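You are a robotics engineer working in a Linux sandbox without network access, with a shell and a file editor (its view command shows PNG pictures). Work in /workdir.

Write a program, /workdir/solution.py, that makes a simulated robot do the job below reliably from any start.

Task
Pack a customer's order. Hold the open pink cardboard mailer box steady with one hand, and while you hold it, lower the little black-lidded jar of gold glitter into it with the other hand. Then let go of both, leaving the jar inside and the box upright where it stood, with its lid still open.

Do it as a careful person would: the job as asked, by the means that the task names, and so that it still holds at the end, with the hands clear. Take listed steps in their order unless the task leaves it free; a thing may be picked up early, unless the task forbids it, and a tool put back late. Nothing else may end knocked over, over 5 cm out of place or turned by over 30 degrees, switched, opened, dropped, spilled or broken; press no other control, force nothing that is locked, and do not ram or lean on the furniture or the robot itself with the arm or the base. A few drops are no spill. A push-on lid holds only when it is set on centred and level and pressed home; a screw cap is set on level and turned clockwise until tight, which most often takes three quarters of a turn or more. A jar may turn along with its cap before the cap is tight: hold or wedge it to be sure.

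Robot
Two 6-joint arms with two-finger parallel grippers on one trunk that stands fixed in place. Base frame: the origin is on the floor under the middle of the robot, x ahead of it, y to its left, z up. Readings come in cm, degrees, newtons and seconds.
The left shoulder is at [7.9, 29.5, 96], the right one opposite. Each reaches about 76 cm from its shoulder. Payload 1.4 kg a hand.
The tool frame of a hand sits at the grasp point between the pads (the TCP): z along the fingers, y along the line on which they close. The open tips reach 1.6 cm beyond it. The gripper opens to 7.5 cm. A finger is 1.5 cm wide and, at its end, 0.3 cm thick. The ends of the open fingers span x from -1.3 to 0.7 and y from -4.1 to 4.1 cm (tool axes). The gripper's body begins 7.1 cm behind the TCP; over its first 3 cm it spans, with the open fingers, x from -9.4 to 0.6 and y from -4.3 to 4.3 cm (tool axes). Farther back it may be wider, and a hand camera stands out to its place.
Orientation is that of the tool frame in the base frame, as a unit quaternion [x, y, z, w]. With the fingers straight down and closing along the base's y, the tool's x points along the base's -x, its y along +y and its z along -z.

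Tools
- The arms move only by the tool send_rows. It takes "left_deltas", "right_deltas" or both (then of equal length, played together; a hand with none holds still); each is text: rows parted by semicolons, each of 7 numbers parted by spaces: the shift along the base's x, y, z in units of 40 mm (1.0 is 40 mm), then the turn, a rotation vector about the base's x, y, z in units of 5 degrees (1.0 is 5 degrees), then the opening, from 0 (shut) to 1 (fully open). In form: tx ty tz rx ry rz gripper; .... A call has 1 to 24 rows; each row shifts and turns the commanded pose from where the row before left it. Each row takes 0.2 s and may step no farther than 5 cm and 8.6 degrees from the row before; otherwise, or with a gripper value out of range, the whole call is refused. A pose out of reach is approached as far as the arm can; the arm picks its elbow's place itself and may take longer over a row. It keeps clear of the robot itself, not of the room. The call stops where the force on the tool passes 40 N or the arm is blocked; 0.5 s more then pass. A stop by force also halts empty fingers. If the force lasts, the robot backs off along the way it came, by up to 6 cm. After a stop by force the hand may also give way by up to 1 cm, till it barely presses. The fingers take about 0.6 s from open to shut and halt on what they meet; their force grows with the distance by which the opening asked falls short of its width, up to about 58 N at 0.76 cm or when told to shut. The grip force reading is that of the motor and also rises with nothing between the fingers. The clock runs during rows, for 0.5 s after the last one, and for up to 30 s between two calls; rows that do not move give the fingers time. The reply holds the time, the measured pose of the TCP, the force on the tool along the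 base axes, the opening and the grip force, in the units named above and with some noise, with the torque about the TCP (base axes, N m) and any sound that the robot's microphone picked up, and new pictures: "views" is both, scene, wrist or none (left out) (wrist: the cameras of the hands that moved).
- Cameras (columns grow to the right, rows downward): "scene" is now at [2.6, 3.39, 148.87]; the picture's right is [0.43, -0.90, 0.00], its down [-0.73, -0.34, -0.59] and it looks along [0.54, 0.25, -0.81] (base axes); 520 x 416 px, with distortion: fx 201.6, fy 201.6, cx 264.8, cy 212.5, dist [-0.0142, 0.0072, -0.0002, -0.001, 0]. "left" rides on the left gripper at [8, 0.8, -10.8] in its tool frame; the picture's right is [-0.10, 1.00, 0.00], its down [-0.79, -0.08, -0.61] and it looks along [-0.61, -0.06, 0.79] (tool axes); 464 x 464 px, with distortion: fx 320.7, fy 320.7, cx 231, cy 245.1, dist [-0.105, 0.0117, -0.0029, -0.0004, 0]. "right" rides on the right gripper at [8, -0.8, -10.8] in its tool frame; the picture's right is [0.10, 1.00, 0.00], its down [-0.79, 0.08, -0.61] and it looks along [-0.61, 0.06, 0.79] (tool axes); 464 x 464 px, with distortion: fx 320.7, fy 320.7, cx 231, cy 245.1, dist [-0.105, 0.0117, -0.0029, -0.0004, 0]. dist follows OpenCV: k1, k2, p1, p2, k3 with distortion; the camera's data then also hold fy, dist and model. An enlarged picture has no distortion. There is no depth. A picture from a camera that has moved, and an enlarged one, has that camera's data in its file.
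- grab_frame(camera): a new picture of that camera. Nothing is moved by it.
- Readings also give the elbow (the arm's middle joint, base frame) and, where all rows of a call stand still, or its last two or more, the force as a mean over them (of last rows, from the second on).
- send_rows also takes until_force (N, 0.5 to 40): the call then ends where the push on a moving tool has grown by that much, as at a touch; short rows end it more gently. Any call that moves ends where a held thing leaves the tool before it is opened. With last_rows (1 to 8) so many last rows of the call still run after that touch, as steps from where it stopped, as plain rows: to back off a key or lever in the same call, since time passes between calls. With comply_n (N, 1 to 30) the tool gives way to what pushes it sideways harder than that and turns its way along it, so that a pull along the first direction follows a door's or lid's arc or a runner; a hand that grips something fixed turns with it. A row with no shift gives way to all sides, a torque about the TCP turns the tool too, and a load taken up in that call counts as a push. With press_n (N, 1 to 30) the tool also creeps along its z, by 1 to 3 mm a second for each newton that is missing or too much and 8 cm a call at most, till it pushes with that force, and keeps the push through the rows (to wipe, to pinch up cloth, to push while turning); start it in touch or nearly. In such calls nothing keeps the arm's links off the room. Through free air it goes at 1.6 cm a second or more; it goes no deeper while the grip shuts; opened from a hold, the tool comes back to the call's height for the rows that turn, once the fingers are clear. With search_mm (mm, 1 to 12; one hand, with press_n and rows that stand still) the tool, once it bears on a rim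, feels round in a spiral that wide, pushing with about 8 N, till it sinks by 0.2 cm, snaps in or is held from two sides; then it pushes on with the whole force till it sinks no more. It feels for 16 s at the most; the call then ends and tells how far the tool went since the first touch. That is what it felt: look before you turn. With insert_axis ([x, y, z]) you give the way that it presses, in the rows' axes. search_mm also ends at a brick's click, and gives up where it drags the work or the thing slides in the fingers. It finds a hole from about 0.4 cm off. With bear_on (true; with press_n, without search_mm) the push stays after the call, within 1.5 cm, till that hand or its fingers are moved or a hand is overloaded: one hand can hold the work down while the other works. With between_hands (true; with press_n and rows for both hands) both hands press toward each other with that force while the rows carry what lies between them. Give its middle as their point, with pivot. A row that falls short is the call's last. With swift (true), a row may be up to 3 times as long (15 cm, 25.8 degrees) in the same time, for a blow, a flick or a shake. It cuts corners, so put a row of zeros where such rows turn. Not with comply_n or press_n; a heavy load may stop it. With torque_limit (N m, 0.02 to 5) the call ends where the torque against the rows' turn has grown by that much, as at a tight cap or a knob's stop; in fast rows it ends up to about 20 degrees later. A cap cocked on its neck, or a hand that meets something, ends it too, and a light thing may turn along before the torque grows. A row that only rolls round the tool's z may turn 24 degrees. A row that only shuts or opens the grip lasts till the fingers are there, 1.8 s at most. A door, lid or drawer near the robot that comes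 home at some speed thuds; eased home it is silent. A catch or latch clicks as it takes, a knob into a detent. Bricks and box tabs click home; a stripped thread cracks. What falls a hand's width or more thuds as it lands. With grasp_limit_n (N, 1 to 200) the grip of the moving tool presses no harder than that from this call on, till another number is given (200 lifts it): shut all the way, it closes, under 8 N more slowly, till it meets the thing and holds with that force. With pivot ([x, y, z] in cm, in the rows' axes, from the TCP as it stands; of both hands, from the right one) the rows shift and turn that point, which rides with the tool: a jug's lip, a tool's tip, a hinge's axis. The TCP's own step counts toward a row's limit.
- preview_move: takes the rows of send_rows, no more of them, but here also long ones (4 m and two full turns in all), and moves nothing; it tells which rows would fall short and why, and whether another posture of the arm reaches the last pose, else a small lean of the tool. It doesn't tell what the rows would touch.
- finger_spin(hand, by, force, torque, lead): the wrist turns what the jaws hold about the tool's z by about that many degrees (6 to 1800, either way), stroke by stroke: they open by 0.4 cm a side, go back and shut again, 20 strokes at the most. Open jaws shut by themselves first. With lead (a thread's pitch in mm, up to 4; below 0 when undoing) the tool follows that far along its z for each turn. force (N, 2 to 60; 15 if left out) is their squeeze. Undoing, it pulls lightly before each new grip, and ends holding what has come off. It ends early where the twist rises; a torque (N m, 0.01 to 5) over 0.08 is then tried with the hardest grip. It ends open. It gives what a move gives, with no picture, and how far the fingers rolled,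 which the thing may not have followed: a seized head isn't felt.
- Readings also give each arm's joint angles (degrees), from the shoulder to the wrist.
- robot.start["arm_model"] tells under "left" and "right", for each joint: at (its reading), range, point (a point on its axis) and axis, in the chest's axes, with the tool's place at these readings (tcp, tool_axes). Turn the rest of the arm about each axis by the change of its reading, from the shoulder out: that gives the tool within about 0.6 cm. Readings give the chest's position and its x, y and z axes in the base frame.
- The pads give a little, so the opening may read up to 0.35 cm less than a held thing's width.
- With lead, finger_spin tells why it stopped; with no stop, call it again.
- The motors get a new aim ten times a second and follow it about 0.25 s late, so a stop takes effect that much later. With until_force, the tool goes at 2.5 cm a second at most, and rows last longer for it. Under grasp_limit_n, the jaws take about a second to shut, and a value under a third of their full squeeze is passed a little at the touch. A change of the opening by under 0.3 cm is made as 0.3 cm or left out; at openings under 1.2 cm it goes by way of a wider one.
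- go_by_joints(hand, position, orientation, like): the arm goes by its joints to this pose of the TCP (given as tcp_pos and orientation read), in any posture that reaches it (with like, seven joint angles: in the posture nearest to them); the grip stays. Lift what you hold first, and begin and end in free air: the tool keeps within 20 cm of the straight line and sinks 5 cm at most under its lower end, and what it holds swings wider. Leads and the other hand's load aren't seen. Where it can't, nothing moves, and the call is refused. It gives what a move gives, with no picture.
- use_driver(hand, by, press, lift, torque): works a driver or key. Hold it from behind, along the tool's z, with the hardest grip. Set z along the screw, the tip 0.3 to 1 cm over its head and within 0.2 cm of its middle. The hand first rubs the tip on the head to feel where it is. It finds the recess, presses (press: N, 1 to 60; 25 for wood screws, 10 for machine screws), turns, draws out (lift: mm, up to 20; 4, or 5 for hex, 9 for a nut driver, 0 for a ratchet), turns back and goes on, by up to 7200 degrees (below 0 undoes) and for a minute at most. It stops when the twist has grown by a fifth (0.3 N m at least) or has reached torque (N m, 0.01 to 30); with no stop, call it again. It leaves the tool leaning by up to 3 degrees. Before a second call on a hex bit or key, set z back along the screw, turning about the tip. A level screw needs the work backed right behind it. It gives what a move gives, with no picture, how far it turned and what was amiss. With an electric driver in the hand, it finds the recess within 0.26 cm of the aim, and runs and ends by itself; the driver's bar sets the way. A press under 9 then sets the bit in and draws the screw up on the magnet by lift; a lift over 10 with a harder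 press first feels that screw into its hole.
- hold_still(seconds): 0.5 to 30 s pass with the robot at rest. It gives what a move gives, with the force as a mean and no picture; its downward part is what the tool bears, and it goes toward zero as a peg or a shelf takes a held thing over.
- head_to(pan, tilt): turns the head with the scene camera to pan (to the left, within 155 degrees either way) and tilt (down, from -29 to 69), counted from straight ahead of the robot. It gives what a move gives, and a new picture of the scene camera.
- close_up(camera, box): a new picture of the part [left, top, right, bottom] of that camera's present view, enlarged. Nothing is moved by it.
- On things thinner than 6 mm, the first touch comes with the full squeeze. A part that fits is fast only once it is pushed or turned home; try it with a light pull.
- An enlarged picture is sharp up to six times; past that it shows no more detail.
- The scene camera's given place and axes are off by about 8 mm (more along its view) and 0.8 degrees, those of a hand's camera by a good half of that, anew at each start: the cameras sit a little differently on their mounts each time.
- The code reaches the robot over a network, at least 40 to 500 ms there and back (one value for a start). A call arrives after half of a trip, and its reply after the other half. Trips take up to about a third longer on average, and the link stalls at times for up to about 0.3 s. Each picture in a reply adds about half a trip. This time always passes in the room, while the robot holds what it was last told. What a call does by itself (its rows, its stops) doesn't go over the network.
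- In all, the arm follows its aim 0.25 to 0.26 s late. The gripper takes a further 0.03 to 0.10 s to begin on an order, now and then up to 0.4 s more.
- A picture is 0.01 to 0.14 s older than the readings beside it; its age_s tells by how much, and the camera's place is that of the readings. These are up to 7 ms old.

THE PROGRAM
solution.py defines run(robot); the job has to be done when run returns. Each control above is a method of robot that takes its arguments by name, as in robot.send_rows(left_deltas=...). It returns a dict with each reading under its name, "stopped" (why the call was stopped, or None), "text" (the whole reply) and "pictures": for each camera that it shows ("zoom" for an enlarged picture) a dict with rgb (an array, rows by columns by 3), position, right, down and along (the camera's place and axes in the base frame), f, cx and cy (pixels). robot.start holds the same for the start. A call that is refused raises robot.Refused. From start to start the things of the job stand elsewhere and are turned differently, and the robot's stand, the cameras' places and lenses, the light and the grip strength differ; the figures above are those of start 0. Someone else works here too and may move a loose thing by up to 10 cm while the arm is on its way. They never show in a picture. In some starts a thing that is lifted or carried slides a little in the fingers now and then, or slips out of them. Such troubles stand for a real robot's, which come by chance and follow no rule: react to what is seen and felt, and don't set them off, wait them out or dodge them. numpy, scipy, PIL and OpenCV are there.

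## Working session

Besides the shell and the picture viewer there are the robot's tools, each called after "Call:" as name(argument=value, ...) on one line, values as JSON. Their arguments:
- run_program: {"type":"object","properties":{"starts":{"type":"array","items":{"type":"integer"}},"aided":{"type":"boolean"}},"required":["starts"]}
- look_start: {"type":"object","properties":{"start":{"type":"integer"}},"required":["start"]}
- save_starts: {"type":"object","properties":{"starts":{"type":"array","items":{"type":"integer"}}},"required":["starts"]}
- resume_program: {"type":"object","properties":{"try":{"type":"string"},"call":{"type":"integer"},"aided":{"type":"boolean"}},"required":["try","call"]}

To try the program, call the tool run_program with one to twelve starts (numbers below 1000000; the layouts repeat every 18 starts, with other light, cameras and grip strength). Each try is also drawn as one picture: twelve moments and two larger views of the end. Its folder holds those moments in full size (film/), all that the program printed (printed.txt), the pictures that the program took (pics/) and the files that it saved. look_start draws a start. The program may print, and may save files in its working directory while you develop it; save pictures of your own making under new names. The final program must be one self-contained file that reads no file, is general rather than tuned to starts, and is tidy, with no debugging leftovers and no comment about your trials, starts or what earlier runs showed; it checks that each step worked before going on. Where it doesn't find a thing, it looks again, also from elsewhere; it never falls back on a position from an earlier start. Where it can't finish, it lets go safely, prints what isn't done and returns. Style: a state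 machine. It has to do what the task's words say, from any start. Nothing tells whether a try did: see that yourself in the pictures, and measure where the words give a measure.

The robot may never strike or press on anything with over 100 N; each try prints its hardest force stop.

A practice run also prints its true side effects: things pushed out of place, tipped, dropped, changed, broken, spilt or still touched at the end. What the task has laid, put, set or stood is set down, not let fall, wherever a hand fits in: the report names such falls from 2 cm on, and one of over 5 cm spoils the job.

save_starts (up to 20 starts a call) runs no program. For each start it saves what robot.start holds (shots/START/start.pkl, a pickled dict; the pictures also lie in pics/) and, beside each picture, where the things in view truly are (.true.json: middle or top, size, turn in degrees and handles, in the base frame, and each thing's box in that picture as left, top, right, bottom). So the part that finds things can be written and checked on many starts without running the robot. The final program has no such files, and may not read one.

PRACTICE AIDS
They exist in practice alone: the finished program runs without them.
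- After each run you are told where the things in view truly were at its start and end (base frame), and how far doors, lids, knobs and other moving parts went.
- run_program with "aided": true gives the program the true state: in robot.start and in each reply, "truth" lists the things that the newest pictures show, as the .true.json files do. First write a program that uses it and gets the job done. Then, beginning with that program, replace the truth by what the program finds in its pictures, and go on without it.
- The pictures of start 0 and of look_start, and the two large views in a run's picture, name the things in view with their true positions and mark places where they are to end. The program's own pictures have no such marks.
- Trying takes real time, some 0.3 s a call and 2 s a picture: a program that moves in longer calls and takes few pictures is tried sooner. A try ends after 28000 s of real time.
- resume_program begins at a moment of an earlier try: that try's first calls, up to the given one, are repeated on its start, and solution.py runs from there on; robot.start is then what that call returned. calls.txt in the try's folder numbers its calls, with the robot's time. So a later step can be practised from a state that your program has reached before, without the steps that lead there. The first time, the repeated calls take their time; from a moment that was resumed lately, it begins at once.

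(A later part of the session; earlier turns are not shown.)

View /workdir/tmp/scene0.png

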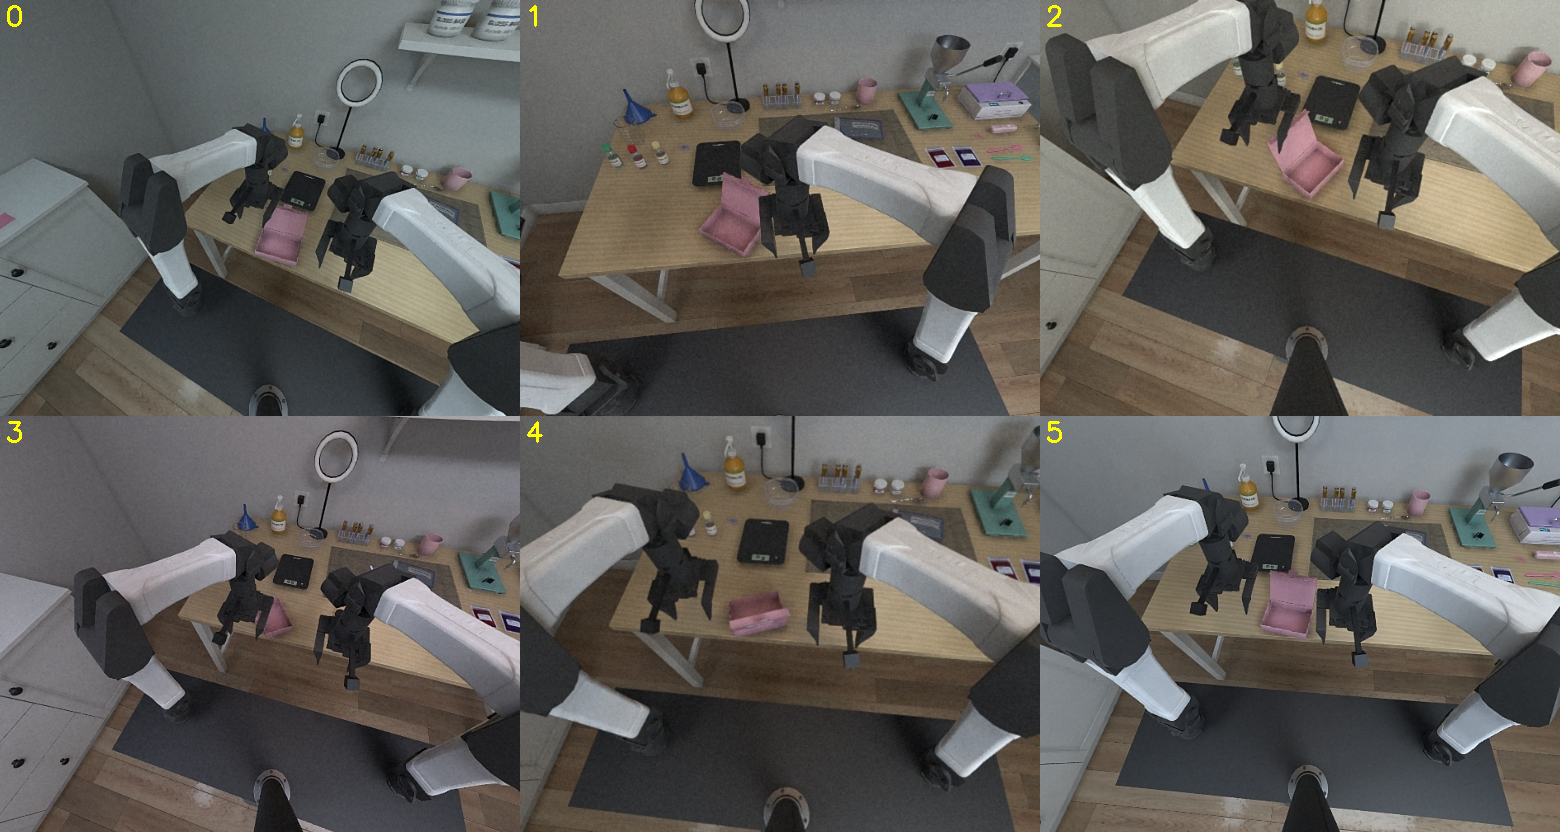

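View /workdir/tmp/scene1.png

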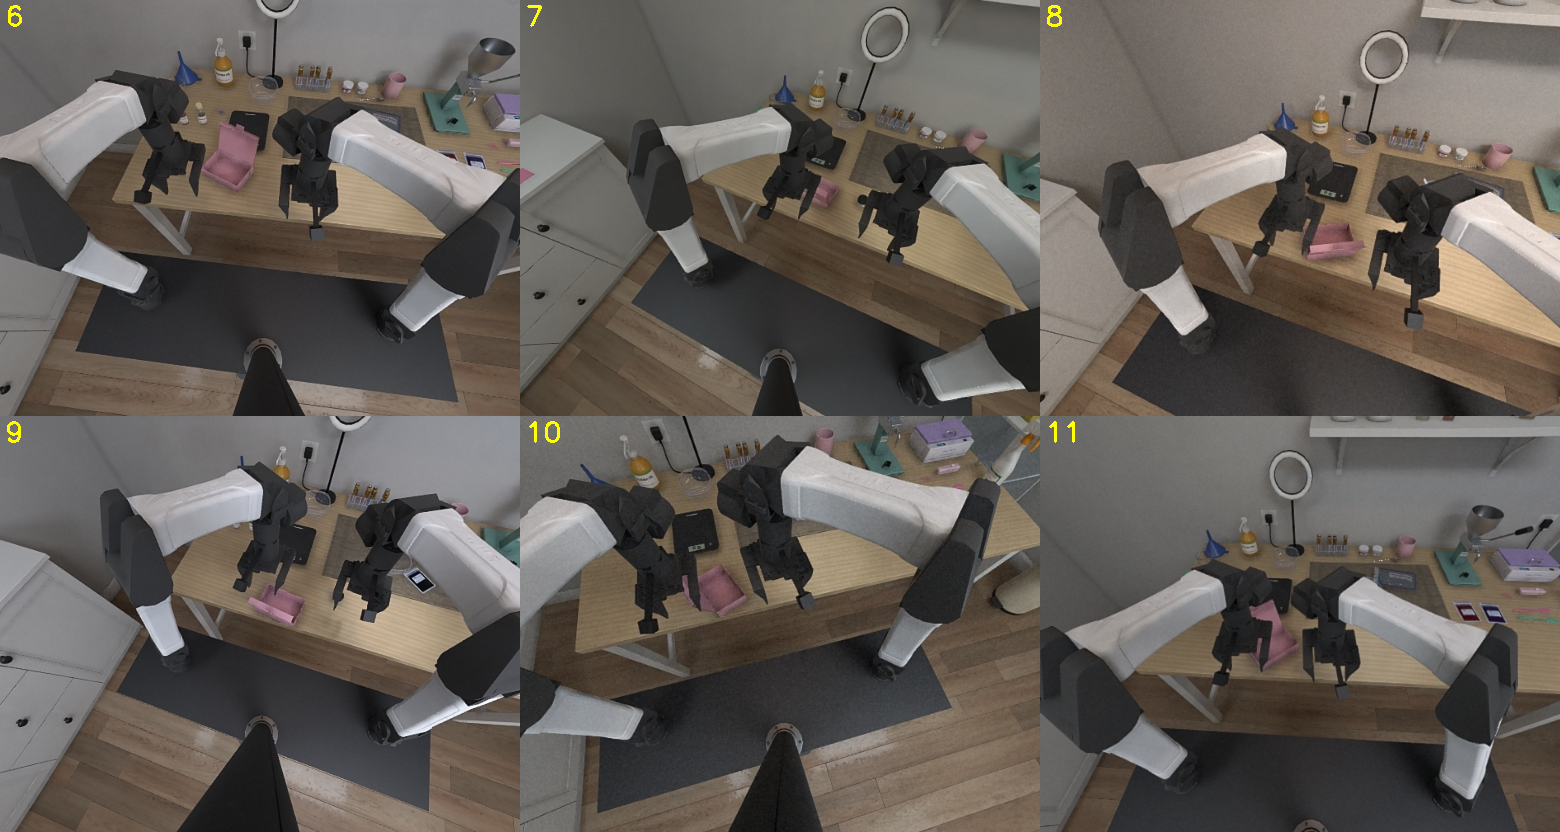

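View /workdir/tmp/scene2.png

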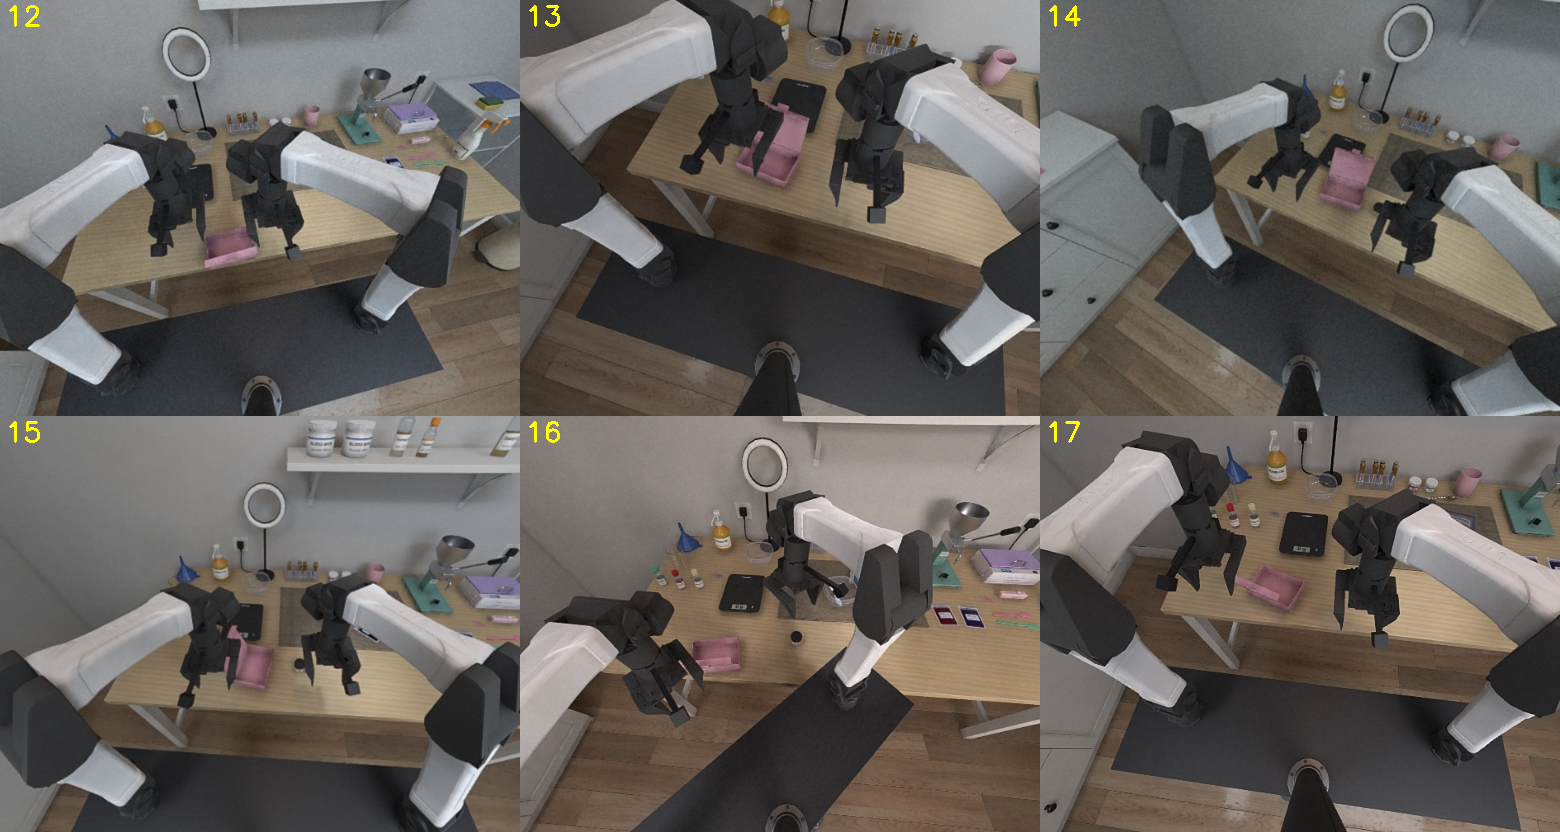

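```bash
cd /workdir; python3 -c "
import pickle
import numpy as np, cv2
for cam in ['left','right']:
    rows=[]
    for r in range(3):
        ims=[]
        for c in range(6):
            s=r*6+c
            d=pickle.load(open(f'shots/{s}/start.pkl','rb'))
            im=d['pictures'][cam]['rgb'][:,:,::-1].copy()
            cv2.putText(im,str(s),(5,25),0,0.9,(0,255,255),2)
            ims.append(cv2.resize(im,(310,310),interpolation=cv2.INTER_AREA))
        rows.append(np.hstack(ims))
    cv2.imwrite(f'tmp/{cam}.png',np.vstack(rows))
for s in range(18):
    d=pickle.load(open(f'shots/{s}/start.pkl','rb'))
    p=d['pictures']
    print(s,[(round(p[c]['f']),p[c]['rgb'].shape[:2],p[c]['model']) for c in ['scene','left','right']],p['scene']['position'],d['left_orientation'],d['right_orientation'], p['scene']['dist'], p['left']['dist'])
"
```

```text
0 [(202, (416, 520), 'radial'), (321, (464, 464), 'radial'), (321, (464, 464), 'radial')] [  2.6    3.39 148.87] [0.0, 1.0, -0.003, 0.0] [-0.001, 1.0, 0.003, 0.004] [-0.0142  0.0072 -0.0002 -0.001   0.    ] [-0.105   0.0117 -0.0029 -0.0004  0.    ]
1 [(266, (416, 520), 'radial'), (321, (464, 464), 'radial'), (321, (464, 464), 'radial')] [  2.98  -0.55 148.47] [-0.001, 1.0, 0.004, -0.002] [-0.001, 1.0, 0.004, -0.001] [-0.0142  0.0072 -0.0002 -0.001   0.    ] [-0.105   0.0117 -0.0029 -0.0004  0.    ]
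2 [(254, (416, 520), 'radial'), (321, (464, 464), 'radial'), (321, (464, 464), 'radial')] [  1.2    2.05 147.17] [0.0, 1.0, -0.001, 0.002] [-0.001, 1.0, 0.003, -0.002] [-0.0142  0.0072 -0.0002 -0.001   0.    ] [-0.105   0.0117 -0.0029 -0.0004  0.    ]
3 [(204, (416, 520), 'radial'), (321, (464, 464), 'radial'), (321, (464, 464), 'radial')] [  2.6    2.13 148.37] [0.002, 1.0, 0.004, 0.002] [-0.002, 1.0, 0.0, 0.002] [-0.0142  0.0072 -0.0002 -0.001   0.    ] [-0.105   0.0117 -0.0029 -0.0004  0.    ]
4 [(269, (416, 520), 'radial'), (321, (464, 464), 'radial'), (321, (464, 464), 'radial')] [  2.23   0.56 147.74] [0.001, 1.0, -0.003, -0.011] [-0.001, 1.0, 0.0, 0.004] [-0.0142  0.0072 -0.0002 -0.001   0.    ] [-0.105   0.0117 -0.0029 -0.0004  0.    ]
5 [(229, (416, 520), 'radial'), (321, (464, 464), 'radial'), (321, (464, 464), 'radial')] [  2.33   0.51 147.83] [0.0, 1.0, 0.001, 0.003] [-0.002, 1.0, -0.007, -0.001] [-0.0142  0.0072 -0.0002 -0.001   0.    ] [-0.105   0.0117 -0.0029 -0.0004  0.    ]
6 [(228, (416, 520), 'radial'), (321, (464, 464), 'radial'), (321, (464, 464), 'radial')] [  2.16   0.66 147.69] [-0.001, 1.0, -0.005, -0.004] [-0.002, 1.0, -0.001, 0.003] [-0.0142  0.0072 -0.0002 -0.001   0.    ] [-0.105   0.0117 -0.0029 -0.0004  0.    ]
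7 [(207, (416, 520), 'radial'), (321, (464, 464), 'radial'), (321, (464, 464), 'radial')] [  2.12   3.   148.22] [0.003, 1.0, -0.001, -0.002] [-0.003, 1.0, -0.002, 0.002] [-0.0142  0.0072 -0.0002 -0.001   0.    ] [-0.105   0.0117 -0.0029 -0.0004  0.    ]
8 [(237, (416, 520), 'radial'), (321, (464, 464), 'radial'), (321, (464, 464), 'radial')] [  3.12   2.73 149.16] [0.001, 1.0, -0.004, -0.001] [-0.003, 1.0, -0.001, 0.002] [-0.0142  0.0072 -0.0002 -0.001   0.    ] [-0.105   0.0117 -0.0029 -0.0004  0.    ]
9 [(204, (416, 520), 'radial'), (321, (464, 464), 'radial'), (321, (464, 464), 'radial')] [  1.22   1.83 147.14] [0.002, 1.0, -0.003, -0.001] [-0.002, 1.0, 0.002, 0.003] [-0.0142  0.0072 -0.0002 -0.001   0.    ] [-0.105   0.0117 -0.0029 -0.0004  0.    ]
10 [(221, (416, 520), 'radial'), (321, (464, 464), 'radial'), (321, (464, 464), 'radial')] [  1.16  -1.59 147.04] [0.001, 1.0, -0.003, 0.0] [-0.002, 1.0, -0.003, 0.004] [-0.0142  0.0072 -0.0002 -0.001   0.    ] [-0.105   0.0117 -0.0029 -0.0004  0.    ]
11 [(231, (416, 520), 'radial'), (321, (464, 464), 'radial'), (321, (464, 464), 'radial')] [  3.47   0.5  149.02] [0.002, 1.0, 0.002, 0.004] [-0.001, 1.0, 0.003, 0.0] [-0.0142  0.0072 -0.0002 -0.001   0.    ] [-0.105   0.0117 -0.0029 -0.0004  0.    ]
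12 [(213, (416, 520), 'radial'), (321, (464, 464), 'radial'), (321, (464, 464), 'radial')] [  2.97  -1.56 148.61] [0.002, 1.0, -0.004, 0.001] [-0.001, 1.0, -0.001, 0.003] [-0.0142  0.0072 -0.0002 -0.001   0.    ] [-0.105   0.0117 -0.0029 -0.0004  0.    ]
13 [(266, (416, 520), 'radial'), (321, (464, 464), 'radial'), (321, (464, 464), 'radial')] [  1.53   1.69 147.33] [0.002, 1.0, 0.004, 0.002] [-0.001, 1.0, 0.003, 0.005] [-0.0142  0.0072 -0.0002 -0.001   0.    ] [-0.105   0.0117 -0.0029 -0.0004  0.    ]
14 [(213, (416, 520), 'radial'), (321, (464, 464), 'radial'), (321, (464, 464), 'radial')] [  1.94   3.33 148.2 ] [0.0, 1.0, -0.004, 0.001] [0.0, 1.0, 0.001, 0.003] [-0.0142  0.0072 -0.0002 -0.001   0.    ] [-0.105   0.0117 -0.0029 -0.0004  0.    ]
15 [(222, (416, 520), 'radial'), (321, (464, 464), 'radial'), (321, (464, 464), 'radial')] [  3.85   0.64 149.55] [0.0, 1.0, -0.003, -0.001] [0.0, 1.0, 0.006, 0.002] [-0.0142  0.0072 -0.0002 -0.001   0.    ] [-0.105   0.0117 -0.0029 -0.0004  0.    ]
16 [(221, (416, 520), 'radial'), (321, (464, 464), 'radial'), (321, (464, 464), 'radial')] [  1.2   -5.03 148.55] [0.003, 1.0, -0.001, 0.004] [-0.005, 1.0, 0.004, 0.001] [-0.0142  0.0072 -0.0002 -0.001   0.    ] [-0.105   0.0117 -0.0029 -0.0004  0.    ]
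17 [(248, (416, 520), 'radial'), (321, (464, 464), 'radial'), (321, (464, 464), 'radial')] [  2.04   0.82 147.6 ] [0.001, 1.0, 0.003, 0.003] [-0.001, 1.0, 0.006, 0.01] [-0.0142  0.0072 -0.0002 -0.001   0.    ] [-0.105   0.0117 -0.0029 -0.0004  0.    ]
```

View /workdir/tmp/left.png

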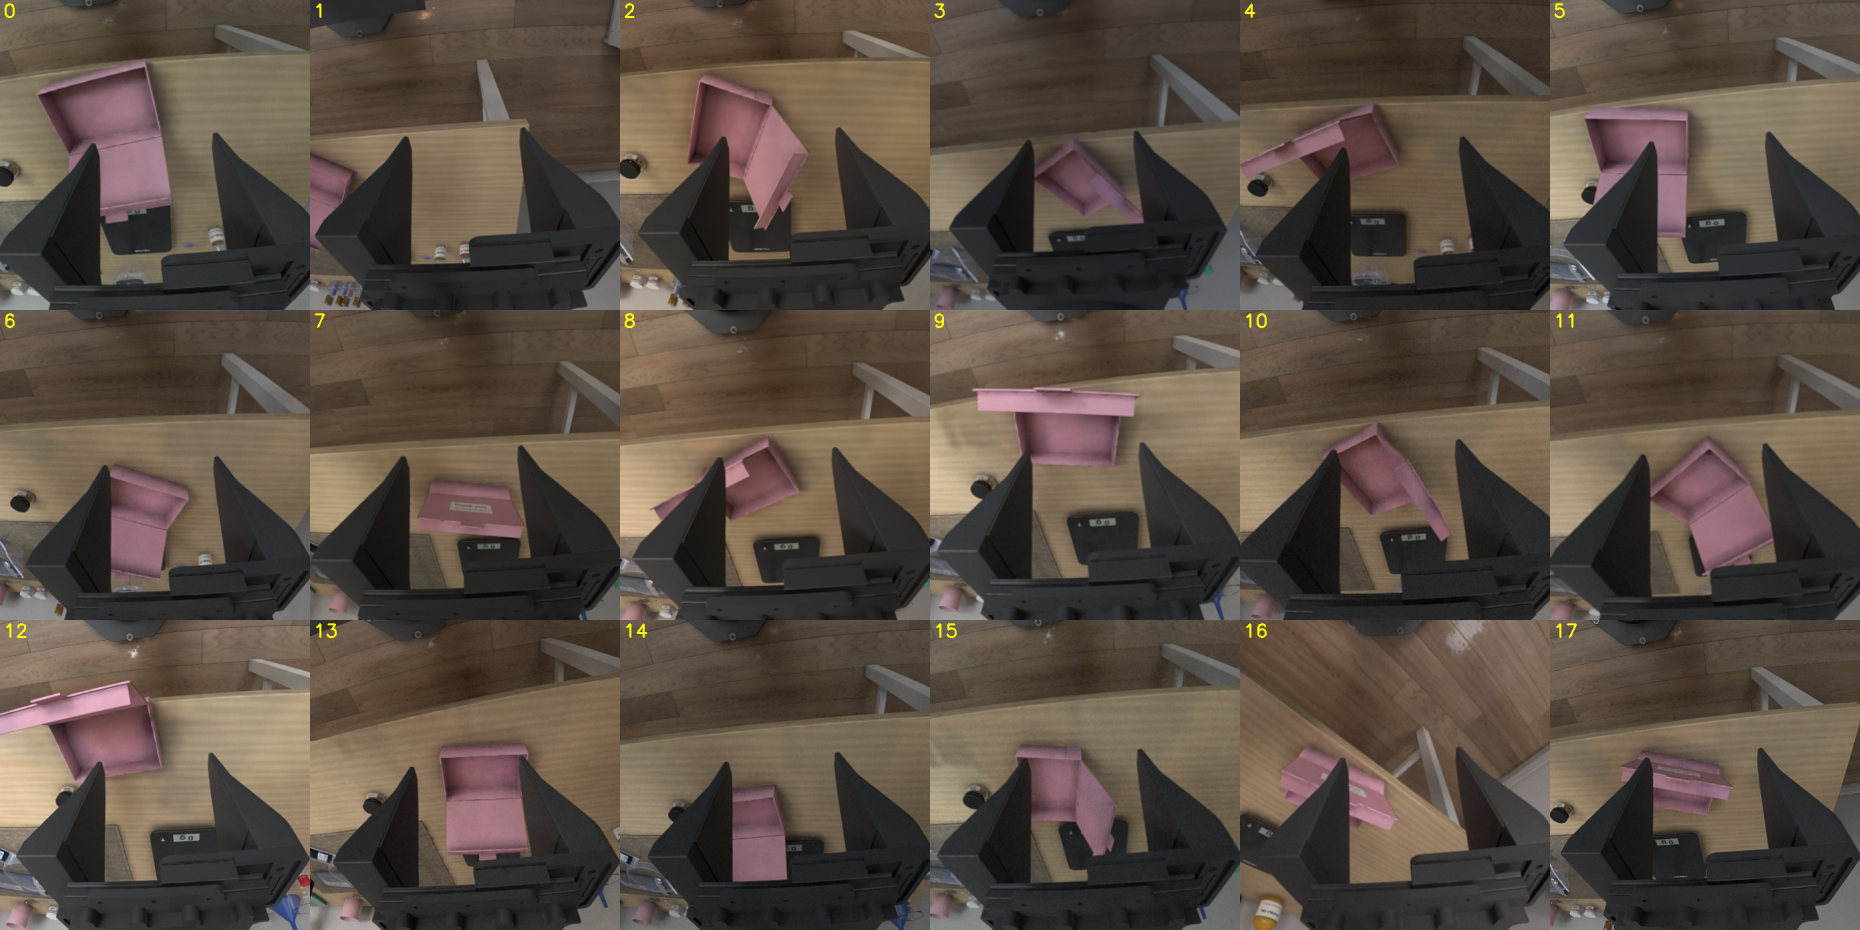

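View /workdir/tmp/right.png

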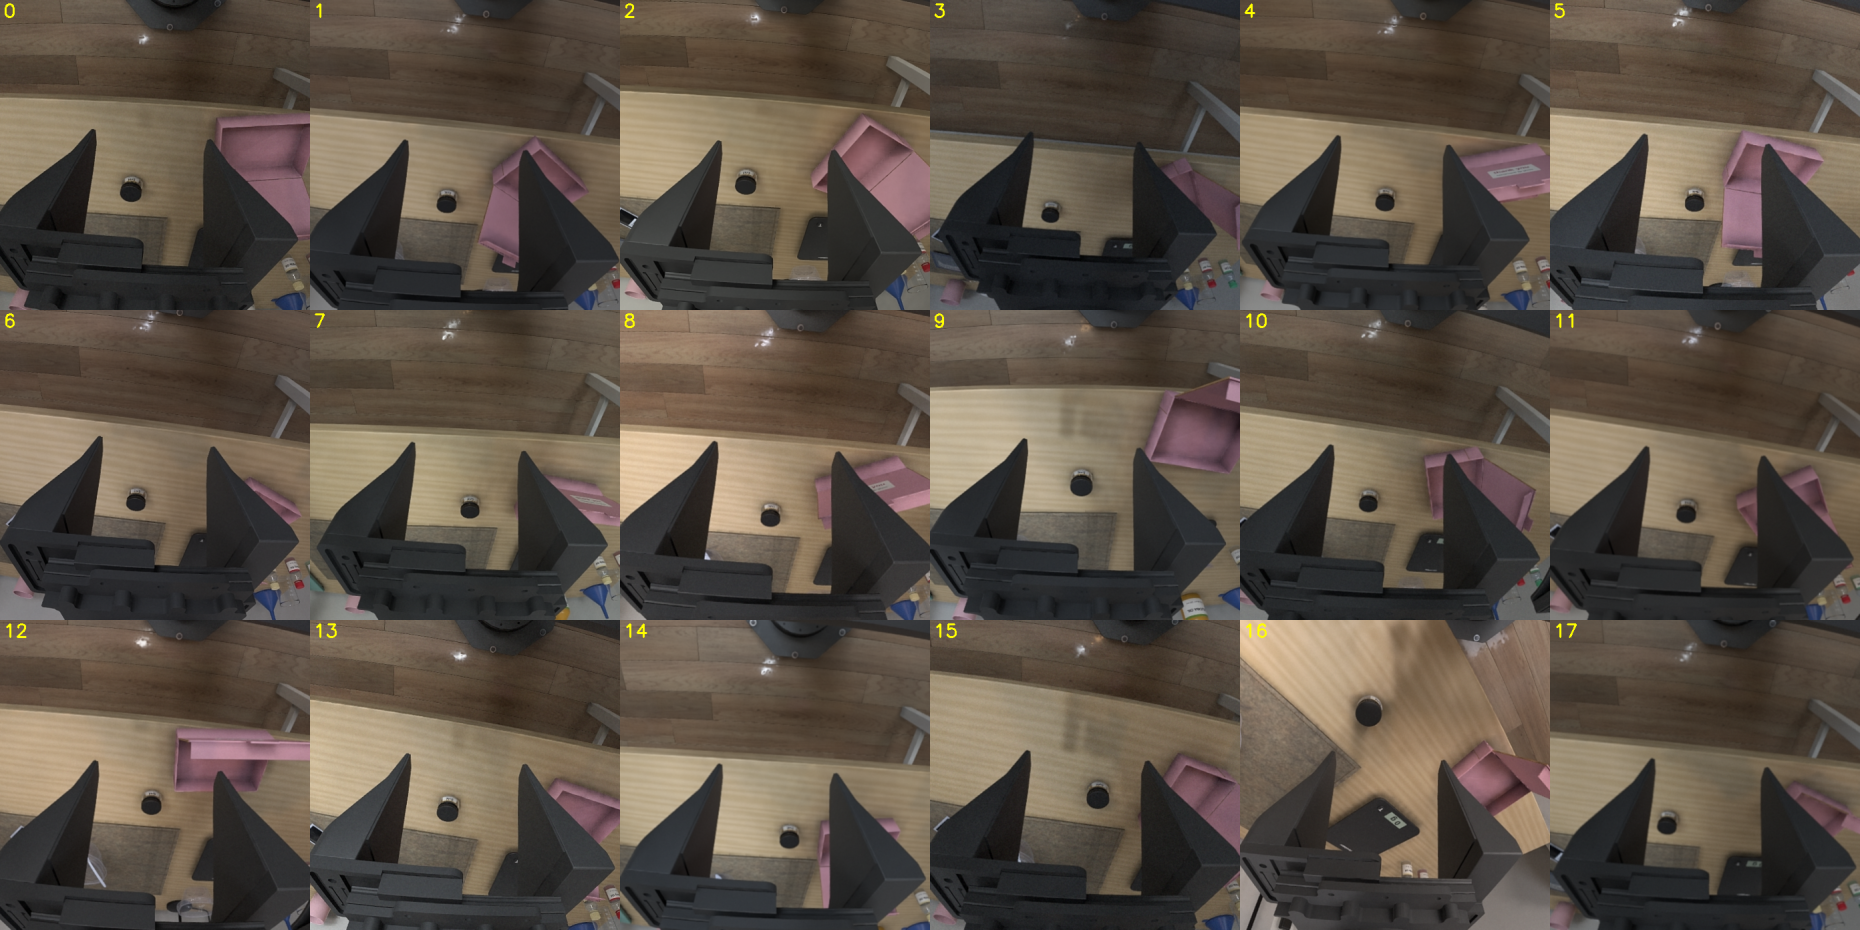

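```bash
cd /workdir; cat > solution.py <<'EOF'
import numpy as np, pickle
def brief(r):
    print({k:r[k] for k in r if k not in ('text','pictures','arm_model','truth')})
def run(robot):
    out=[]
    print([m for m in dir(robot) if not m.startswith('__')])
    for cam,box in [('scene',[240,185,330,275]),('scene',[200,110,310,240]),('scene',[300,160,410,300]),('right',[160,245,235,320]),('left',[30,70,290,350])]:
        r=robot.close_up(camera=cam,box=box); out.append(r)
        print(r['text'], {k:(v if k!='rgb' else v.shape) for k,v in r['pictures']['zoom'].items()}, list(r.keys()))
    r=robot.grab_frame(camera='left'); print(r['text'], list(r.keys())); out.append(r)
    r=robot.send_rows(right_deltas='0 0 0 0 0 0 1'); print(r['text']); out.append(r)
    r=robot.send_rows(right_deltas='0 0 0 0 0 0 1'); print(r['right_tcp_pos'],r['right_orientation']); out.append(r)
    r=robot.send_rows(right_deltas='0 0 0 0 0 0 1'); print(r['right_tcp_pos'],r['right_orientation']); out.append(r)
    r=robot.send_rows(right_deltas=';'.join(['0.5 -0.25 0 0 0 0 1']*8),views='both'); print(r['text']); out.append(r)
    for i in range(4):
        r=robot.send_rows(right_deltas='0 0 -0.05 0 0 0 1'); print(r['clock'],r['right_tcp_pos'],r['right_orientation'],r['right_wrist_force']); out.append(r)
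    for i in range(4):
        r=robot.send_rows(right_deltas='0 0 0.05 0 0 0 1'); print(r['clock'],r['right_tcp_pos'],r['right_orientation'],r['right_wrist_force']); out.append(r)
    for i in range(4):
        r=robot.send_rows(right_deltas='0 0.05 0 0 0 0 1'); print(r['clock'],r['right_tcp_pos'],r['right_orientation'],r['right_wrist_force']); out.append(r)
    r=robot.preview_move(right_deltas='10 0 0 0 0 0 1'); print(r['text'], list(r.keys()))
    r=robot.preview_move(right_deltas='1 0 0 0 0 0 1'); print(r['text'], list(r.keys()))
    r=robot.preview_move(right_deltas='-2 7 0 0 0 0 1'); print(r['text'], list(r.keys()))
    r=robot.send_rows(right_deltas='0 0 0 0 0 0 0.5',views='wrist'); print(r['text']); out.append(r)
    r=robot.send_rows(right_deltas='0 0 0 0 0 0 0',views='wrist'); print(r['text']); out.append(r)
    r=robot.head_to(pan=0,tilt=58); print(r['text']); out.append(r)
    pickle.dump(out,open('explore1.pkl','wb'))
EOF
```

```text
(no output)
```

Call:
run_program(starts=[0], aided=true)

```text
start 0: the program ran to its end; ended at 20 s after 28 calls; force stops 0; side effects: none; picture: runs/002_start0/film.png
truly, at the start (base frame, cm): mailer box middle [38.0, 14.9, 78.0], turned -172.0 degrees; glitter jar middle [49.0, -8.0, 77.6], turned -90.0 degrees; mailer lid middle [46.0, 16.0, 85.9], turned to 115.0 degrees (shut 0.0, open 115.0); lid middle [49.0, -8.0, 79.1], turned -90.0 degrees; kitchen scale middle [71.0, 16.0, 76.9], turned -90.0 degrees
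truly, at the end (base frame, cm): mailer box middle [38.0, 14.9, 78.0], turned -172.0 degrees; glitter jar middle [49.0, -8.0, 77.6], turned -90.0 degrees; mailer lid middle [46.0, 16.0, 85.9], turned to 115.0 degrees (shut 0.0, open 115.0); lid middle [49.0, -8.0, 79.1], turned -90.0 degrees; kitchen scale tare button middle [62.4, 10.5, 77.9], slid to -0.0 (shut 0.0, open 0.2); plastic spoon middle [71.3, -21.9, 80.5], turned -137.0 degrees; mixing tub middle [71.0, -25.0, 79.9], turned -76.0 degrees; kitchen scale middle [71.0, 16.0, 76.9], turned -90.0 degrees
truly, parts that move: mailer lid turns from 0 (shut) to 115 (open) degrees: 115 at the start, 115 to 115 on the way, 115 at the end; kitchen scale tare button slides from 0 (shut) to 2 (open) mm: -0 at the start, -0 to -0 on the way, -0 at the end
'right hand would fall short', 'truth', 'pictures']
clock: 17.1
left_tcp_pos: [32.37, 22.47, 99.17]
left_orientation: [0.0, 1.0, -0.004, 0.0]
left_wrist_force: [-0.4, -0.6, 0.1]
left_mean force: [0.1, 0.18, 0.04]
left_torque: [0.01, -0.06, 0.01]
left_grip_width: 7.5
left_grasp_force: 0.1
left_joint angles: [13.6, 9.7, 0.0, 91.4, 78.8, 89.7, 13.6]
left_elbow: [12.3, 28.51, 121.99]
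right_tcp_pos: [38.97, -7.44, 99.05]
right_orientation: [-0.003, 0.999, 0.019, 0.033]
right_wrist_force: [-3.1, -3.0, -2.1]
right_mean force: [-2.78, -3.01, -2.07]
right_torque: [0.1, -0.3, 0.04]
right_grip_width: 3.81
right_grasp_force: 0.1
right_joint angles: [31.2, 35.4, 0.0, 55.2, 85.1, 90.0, 30.9]
right_elbow: [20.81, -21.09, 117.5]
right joints allow a turn about the tool's z of: [80.0, 0.0]
chest position: [0.01, -0.01, 95.98]
chest axes: [[1.0, 0.0, 0.0], [0.0, 1.0, 0.0], [0.0, 0.0, 1.0]]
head pan, tilt: [25.2, 53.8]
clock: 18.4
left_tcp_pos: [32.37, 22.47, 99.17]
left_orientation: [0.0, 1.0, -0.004, 0.0]
left_wrist_force: [-0.4, 0.7, -0.3]
left_mean force: [0.17, -0.06, -0.2]
left_torque: [0.0, 0.02, -0.01]
left_grip_width: 7.5
left_grasp_force: 0.0
left_joint angles: [13.6, 9.7, 0.0, 91.4, 78.8, 89.7, 13.6]
left_elbow: [12.3, 28.51, 121.99]
right_tcp_pos: [38.94, -7.42, 99.03]
right_orientation: [-0.003, 0.999, 0.019, 0.032]
right_wrist_force: [0.3, -0.5, -0.9]
right_mean force: [-0.38, -1.16, -0.59]
right_torque: [0.09, -0.27, 0.03]
right_grip_width: 0.0
right_grasp_force: 44.4
right_joint angles: [31.2, 35.4, 0.0, 55.2, 85.1, 90.0, 30.9]
right_elbow: [20.79, -21.0, 117.49]
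right joints allow a turn about the tool's z of: [80.0, 0.0]
chest position: [0.01, -0.01, 95.98]
chest axes: [[1.0, 0.0, 0.0], [0.0, 1.0, 0.0], [0.0, 0.0, 1.0]]
head pan, tilt: [25.2, 53.8]
clock: 19.9
left_tcp_pos: [32.37, 22.47, 99.17]
left_orientation: [0.0, 1.0, -0.004, 0.0]
left_wrist_force: [0.3, 0.2, 0.8]
left_torque: [0.01, 0.0, 0.0]
left_grip_width: 7.5
left_grasp_force: 0.1
left_joint angles: [13.6, 9.7, 0.0, 91.4, 78.8, 89.7, 13.6]
left_elbow: [12.3, 28.51, 121.99]
right_tcp_pos: [38.93, -7.42, 99.02]
right_orientation: [-0.003, 0.999, 0.019, 0.032]
right_wrist_force: [-0.5, -0.3, -0.3]
right_torque: [0.13, -0.26, 0.04]
right_grip_width: 0.0
right_grasp_force: 44.6
right_joint angles: [31.2, 35.4, 0.0, 55.2, 85.1, 90.0, 30.9]
right_elbow: [20.79, -21.0, 117.49]
chest position: [0.01, -0.01, 95.98]
chest axes: [[1.0, 0.0, 0.0], [0.0, 1.0, 0.0], [0.0, 0.0, 1.0]]
head pan, tilt: [0.1, 58.0]
```

```bash
cd /workdir; ls runs/002_start0 runs/002_start0/pics; grep -v -E '^(left_|chest|head)' runs/002_start0/printed.txt | cut -c1-700 | head -90; cat runs/002_start0/calls.txt | cut -c1-200 | head -12
```

```text
runs/002_start0:
calls.txt
explore1.pkl
film
film.png
pics
printed.txt
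solution.py

runs/002_start0/pics:
000_left.json
000_left.png
000_right.json
000_right.png
000_scene.json
000_scene.png
001_zoom.json
001_zoom.png
002_zoom.json
002_zoom.png
003_zoom.json
003_zoom.png
004_zoom.json
004_zoom.png
005_zoom.json
005_zoom.png
006_left.json
006_left.png
010_right.json
010_right.png
010_scene.json
010_scene.png
028_right.json
028_right.png
029_right.json
029_right.png
030_scene.json
030_scene.png
['Refused', '_answer', '_n', 'start']
4.62 times; it has an f, cx and cy of its own {'position': array([  2.6 ,   3.39, 148.87]), 'right': array([ 0.426 , -0.9047,  0.    ]), 'down': array([-0.7296, -0.3436, -0.5912]), 'along': array([ 0.5349,  0.2519, -0.8065]), 'f': 931.2, 'cx': 166.0, 'cy': 127.3, 'age_s': 0.021, 'rgb': (417, 520, 3)} ['stopped', 'text', '4.62 times; it has an f, cx and cy of its own', 'truth', 'pictures']
3.20 times; it has an f, cx and cy of its own {'position': array([  2.6 ,   3.39, 148.87]), 'right': array([ 0.426 , -0.9047,  0.    ]), 'down': array([-0.7296, -0.3436, -0.5912]), 'along': array([ 0.5349,  0.2519, -0.8065]), 'f': 644.6, 'cx': 291.0, 'cy': 329.0, 'age_s': 0.021, 'rgb': (417, 520, 3)} ['stopped', 'text', '3.20 times; it has an f, cx and cy of its own', 'truth', 'pictures']
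2.96 times; it has an f, cx and cy of its own {'position': array([  2.6 ,   3.39, 148.87]), 'right': array([ 0.426 , -0.9047,  0.    ]), 'down': array([-0.7297, -0.3436, -0.5912]), 'along': array([ 0.5349,  0.2519, -0.8065]), 'f': 596.2, 'cx': -9.0, 'cy': 156.1, 'age_s': 0.044, 'rgb': (417, 520, 3)} ['stopped', 'text', '2.96 times; it has an f, cx and cy of its own', 'truth', 'pictures']
6.10 times; it has an f, cx and cy of its own {'position': array([ 19.21,  -3.8 , 109.84]), 'right': array([-0.1001,  0.9949,  0.0065]), 'down': array([0.7827, 0.0746, 0.6179]), 'along': array([ 0.6143,  0.0669, -0.7863]), 'f': 1957.1, 'cx': 438.9, 'cy': 0.5, 'age_s': 0.031, 'rgb': (464, 464, 3)} ['stopped', 'text', '6.10 times; it has an f, cx and cy of its own', 'truth', 'pictures']
1.55 times; it has an f, cx and cy of its own {'position': array([ 24.34,  23.25, 109.9 ]), 'right': array([ 0.0965,  0.9954, -0.0064]), 'down': array([ 0.7869, -0.0724,  0.6127]), 'along': array([ 0.6094, -0.0642, -0.7903]), 'f': 496.3, 'cx': 352.3, 'cy': 290.9, 'age_s': 0.044, 'rgb': (464, 464, 3)} ['stopped', 'text', '1.55 times; it has an f, cx and cy of its own', 'truth', 'pictures']
taken ['stopped', 'text', 'taken', 'truth', 'pictures']
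clock: 2.0
right_tcp_pos: [27.22, -2.96, 99.21]
right_orientation: [-0.001, 1.0, 0.003, 0.004]
right_wrist_force: [0.0, 0.4, 0.4]
right_mean force: [0.15, 0.04, -0.22]
right_torque: [0.01, -0.03, -0.05]
right_grip_width: 7.5
right_grasp_force: 0.0
right_joint angles: [46.6, 22.1, 0.0, 75.2, 82.0, 90.0, 46.4]
right_elbow: [14.2, -21.3, 120.51]
right joints allow a turn about the tool's z of: [70.0, -170.0]
[27.22, -2.96, 99.21] [-0.001, 1.0, 0.003, 0.004]
[27.22, -2.96, 99.21] [-0.001, 1.0, 0.003, 0.004]
clock: 5.6
right_tcp_pos: [38.88, -7.95, 99.08]
right_orientation: [-0.001, 0.999, 0.017, 0.031]
right_wrist_force: [-0.6, 0.7, -0.6]
right_torque: [0.1, -0.29, -0.06]
right_grip_width: 7.5
right_grasp_force: 0.0
right_joint angles: [30.6, 34.7, 0.0, 56.1, 85.2, 90.0, 30.6]
right_elbow: [20.7, -21.29, 117.71]
right hand out of reach, approached as far as the arm can: row 6 (row 6: joint 4 at its end (1 is at the shoulder); short by 1.3 cm and 0.0 degrees)
right joints allow a turn about the tool's z of: [90.0, -10.0]
6.6 [38.89, -7.94, 99.07] [-0.001, 0.999, 0.017, 0.031] [-1.3, 0.8, 0.7]
7.4 [38.75, -8.04, 98.86] [0.0, 1.0, 0.015, 0.026] [2.7, 2.6, 1.3]
8.2 [38.64, -8.11, 98.66] [0.0, 1.0, 0.013, 0.023] [0.7, 0.9, 0.5]
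9.1 [38.53, -8.15, 98.54] [0.0, 1.0, 0.011, 0.02] [0.8, 1.1, 0.9]
9.9 [38.51, -8.16, 98.54] [0.0, 1.0, 0.011, 0.02] [-3.4, -1.6, -1.6]
10.8 [38.6, -8.1, 98.67] [0.0, 1.0, 0.013, 0.023] [-9.3, -4.7, -6.1]
11.6 [38.93, -7.94, 99.05] [0.0, 0.999, 0.018, 0.031] [-1.3, 0.3, -2.0]
12.4 [38.93, -7.93, 99.04] [0.0, 0.999, 0.018, 0.031] [-4.1, -2.9, -3.8]
13.2 [39.0, -7.85, 99.2] [-0.001, 0.999, 0.019, 0.033] [2.5, 1.8, 1.7]
14.1 [38.94, -7.74, 99.16] [-0.002, 0.999, 0.018, 0.032] [-4.0, -3.3, -3.2]
14.9 [38.91, -7.67, 99.16] [-0.002, 0.999, 0.019, 0.032] [-4.5, -3.2, -2.6]
15.7 [38.98, -7.46, 99.03] [-0.002, 0.999, 0.019, 0.032] [-6.3, -4.8, -4.4]
right hand would fall short: row 1 (row 1: joint 4 at its end (1 is at the shoulder); short by 40.1 cm and 0.0 degrees; no clear posture reaches the last pose from here) ['stopped', 'text', 'right hand would fall short', 'truth', 'pictures']
right hand would fall short: row 1 (row 1: joint 4 at its end (1 is at the shoulder); short by 4.1 cm and 0.0 degrees; no clear posture reaches the last pose from here; it does with the tool turned by [15.0, 0.0, 0.0] degrees about the base axes) ['stopped', 'text', 'right hand would fall short', 'truth', 'pictures']
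right hand would fall short: row 1 (row 1: joint 4 at its end (1 is at the shoulder); short by 29.1 cm and 0.0 degrees; no clear posture reaches the last pose from here) ['stopped', 'text', 'right hand would fall short', 'truth', 'pictures']
clock: 17.1
right_tcp_pos: [38.97, -7.44, 99.05]
right_orientation: [-0.003, 0.999, 0.019, 0.033]
right_wrist_force: [-3.1, -3.0, -2.1]
right_mean force: [-2.78, -3.01, -2.07]
right_torque: [0.1, -0.3, 0.04]
right_grip_width: 3.81
right_grasp_force: 0.1
right_joint angles: [31.2, 35.4, 0.0, 55.2, 85.1, 90.0, 30.9]
right_elbow: [20.81, -21.09, 117.5]
right joints allow a turn about the tool's z of: [80.0, 0.0]
clock: 18.4
right_tcp_pos: [38.94, -7.42, 99.03]
right_orientation: [-0.003, 0.999, 0.019, 0.032]
right_wrist_force: [0.3, -0.5, -0.9]
right_mean force: [-0.38, -1.16, -0.59]
right_torque: [0.09, -0.27, 0.03]
right_grip_width: 0.0
right_grasp_force: 44.4
right_joint angles: [31.2, 35.4, 0.0, 55.2, 85.1, 90.0, 30.9]
right_elbow: [20.79, -21.0, 117.49]
right joints allow a turn about the tool's z of: [80.0, 0.0]
clock: 19.9
right_tcp_pos: [38.93, -7.42, 99.02]
right_orientation: [-0.003, 0.999, 0.019, 0.032]
right_wrist_force: [-0.5, -0.3, -0.3]
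right_torque: [0.13, -0.26, 0.04]
right_grip_width: 0.0
right_grasp_force: 44.6
right_joint angles: [31.2, 35.4, 0.0, 55.2, 85.1, 90.0, 30.9]
right_elbow: [20.79, -21.0, 117.49]
1 0.1 s close_up
2 0.3 s close_up
3 0.5 s close_up
4 0.7 s close_up
5 0.9 s close_up
6 1.1 s grab_frame
7 2.0 s send_rows
8 2.8 s send_rows
9 3.7 s send_rows
10 5.6 s send_rows
11 6.6 s send_rows
12 7.4 s send_rows
```

View /workdir/runs/002_start0/film.png

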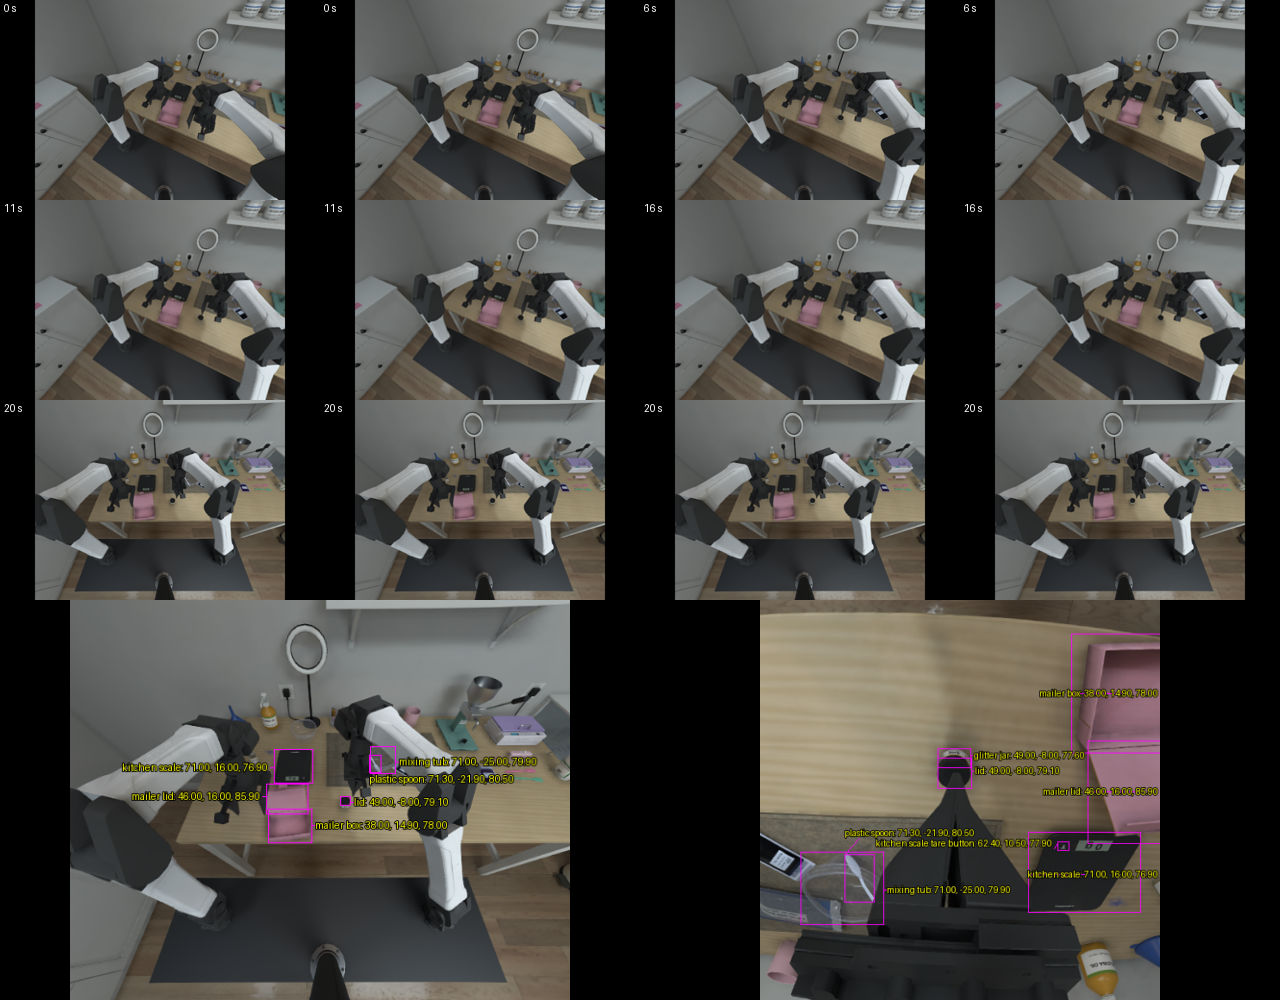

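```bash
cd /workdir/runs/002_start0/pics; python3 -c "
import cv2,numpy as np
def L(n):
    im=cv2.imread(n); o=np.zeros((464,520,3),np.uint8); o[:im.shape[0],:im.shape[1]]=im; 
    return (255*(o/255.)**0.7).astype(np.uint8)
a=np.hstack([L('001_zoom.png'),L('002_zoom.png'),L('003_zoom.png')]);b=np.hstack([L('004_zoom.png'),L('005_zoom.png'),L('029_right.png')])
cv2.imwrite('/workdir/tmp/a.png',np.vstack([a,b]))
"
```

```text
(no output)
```

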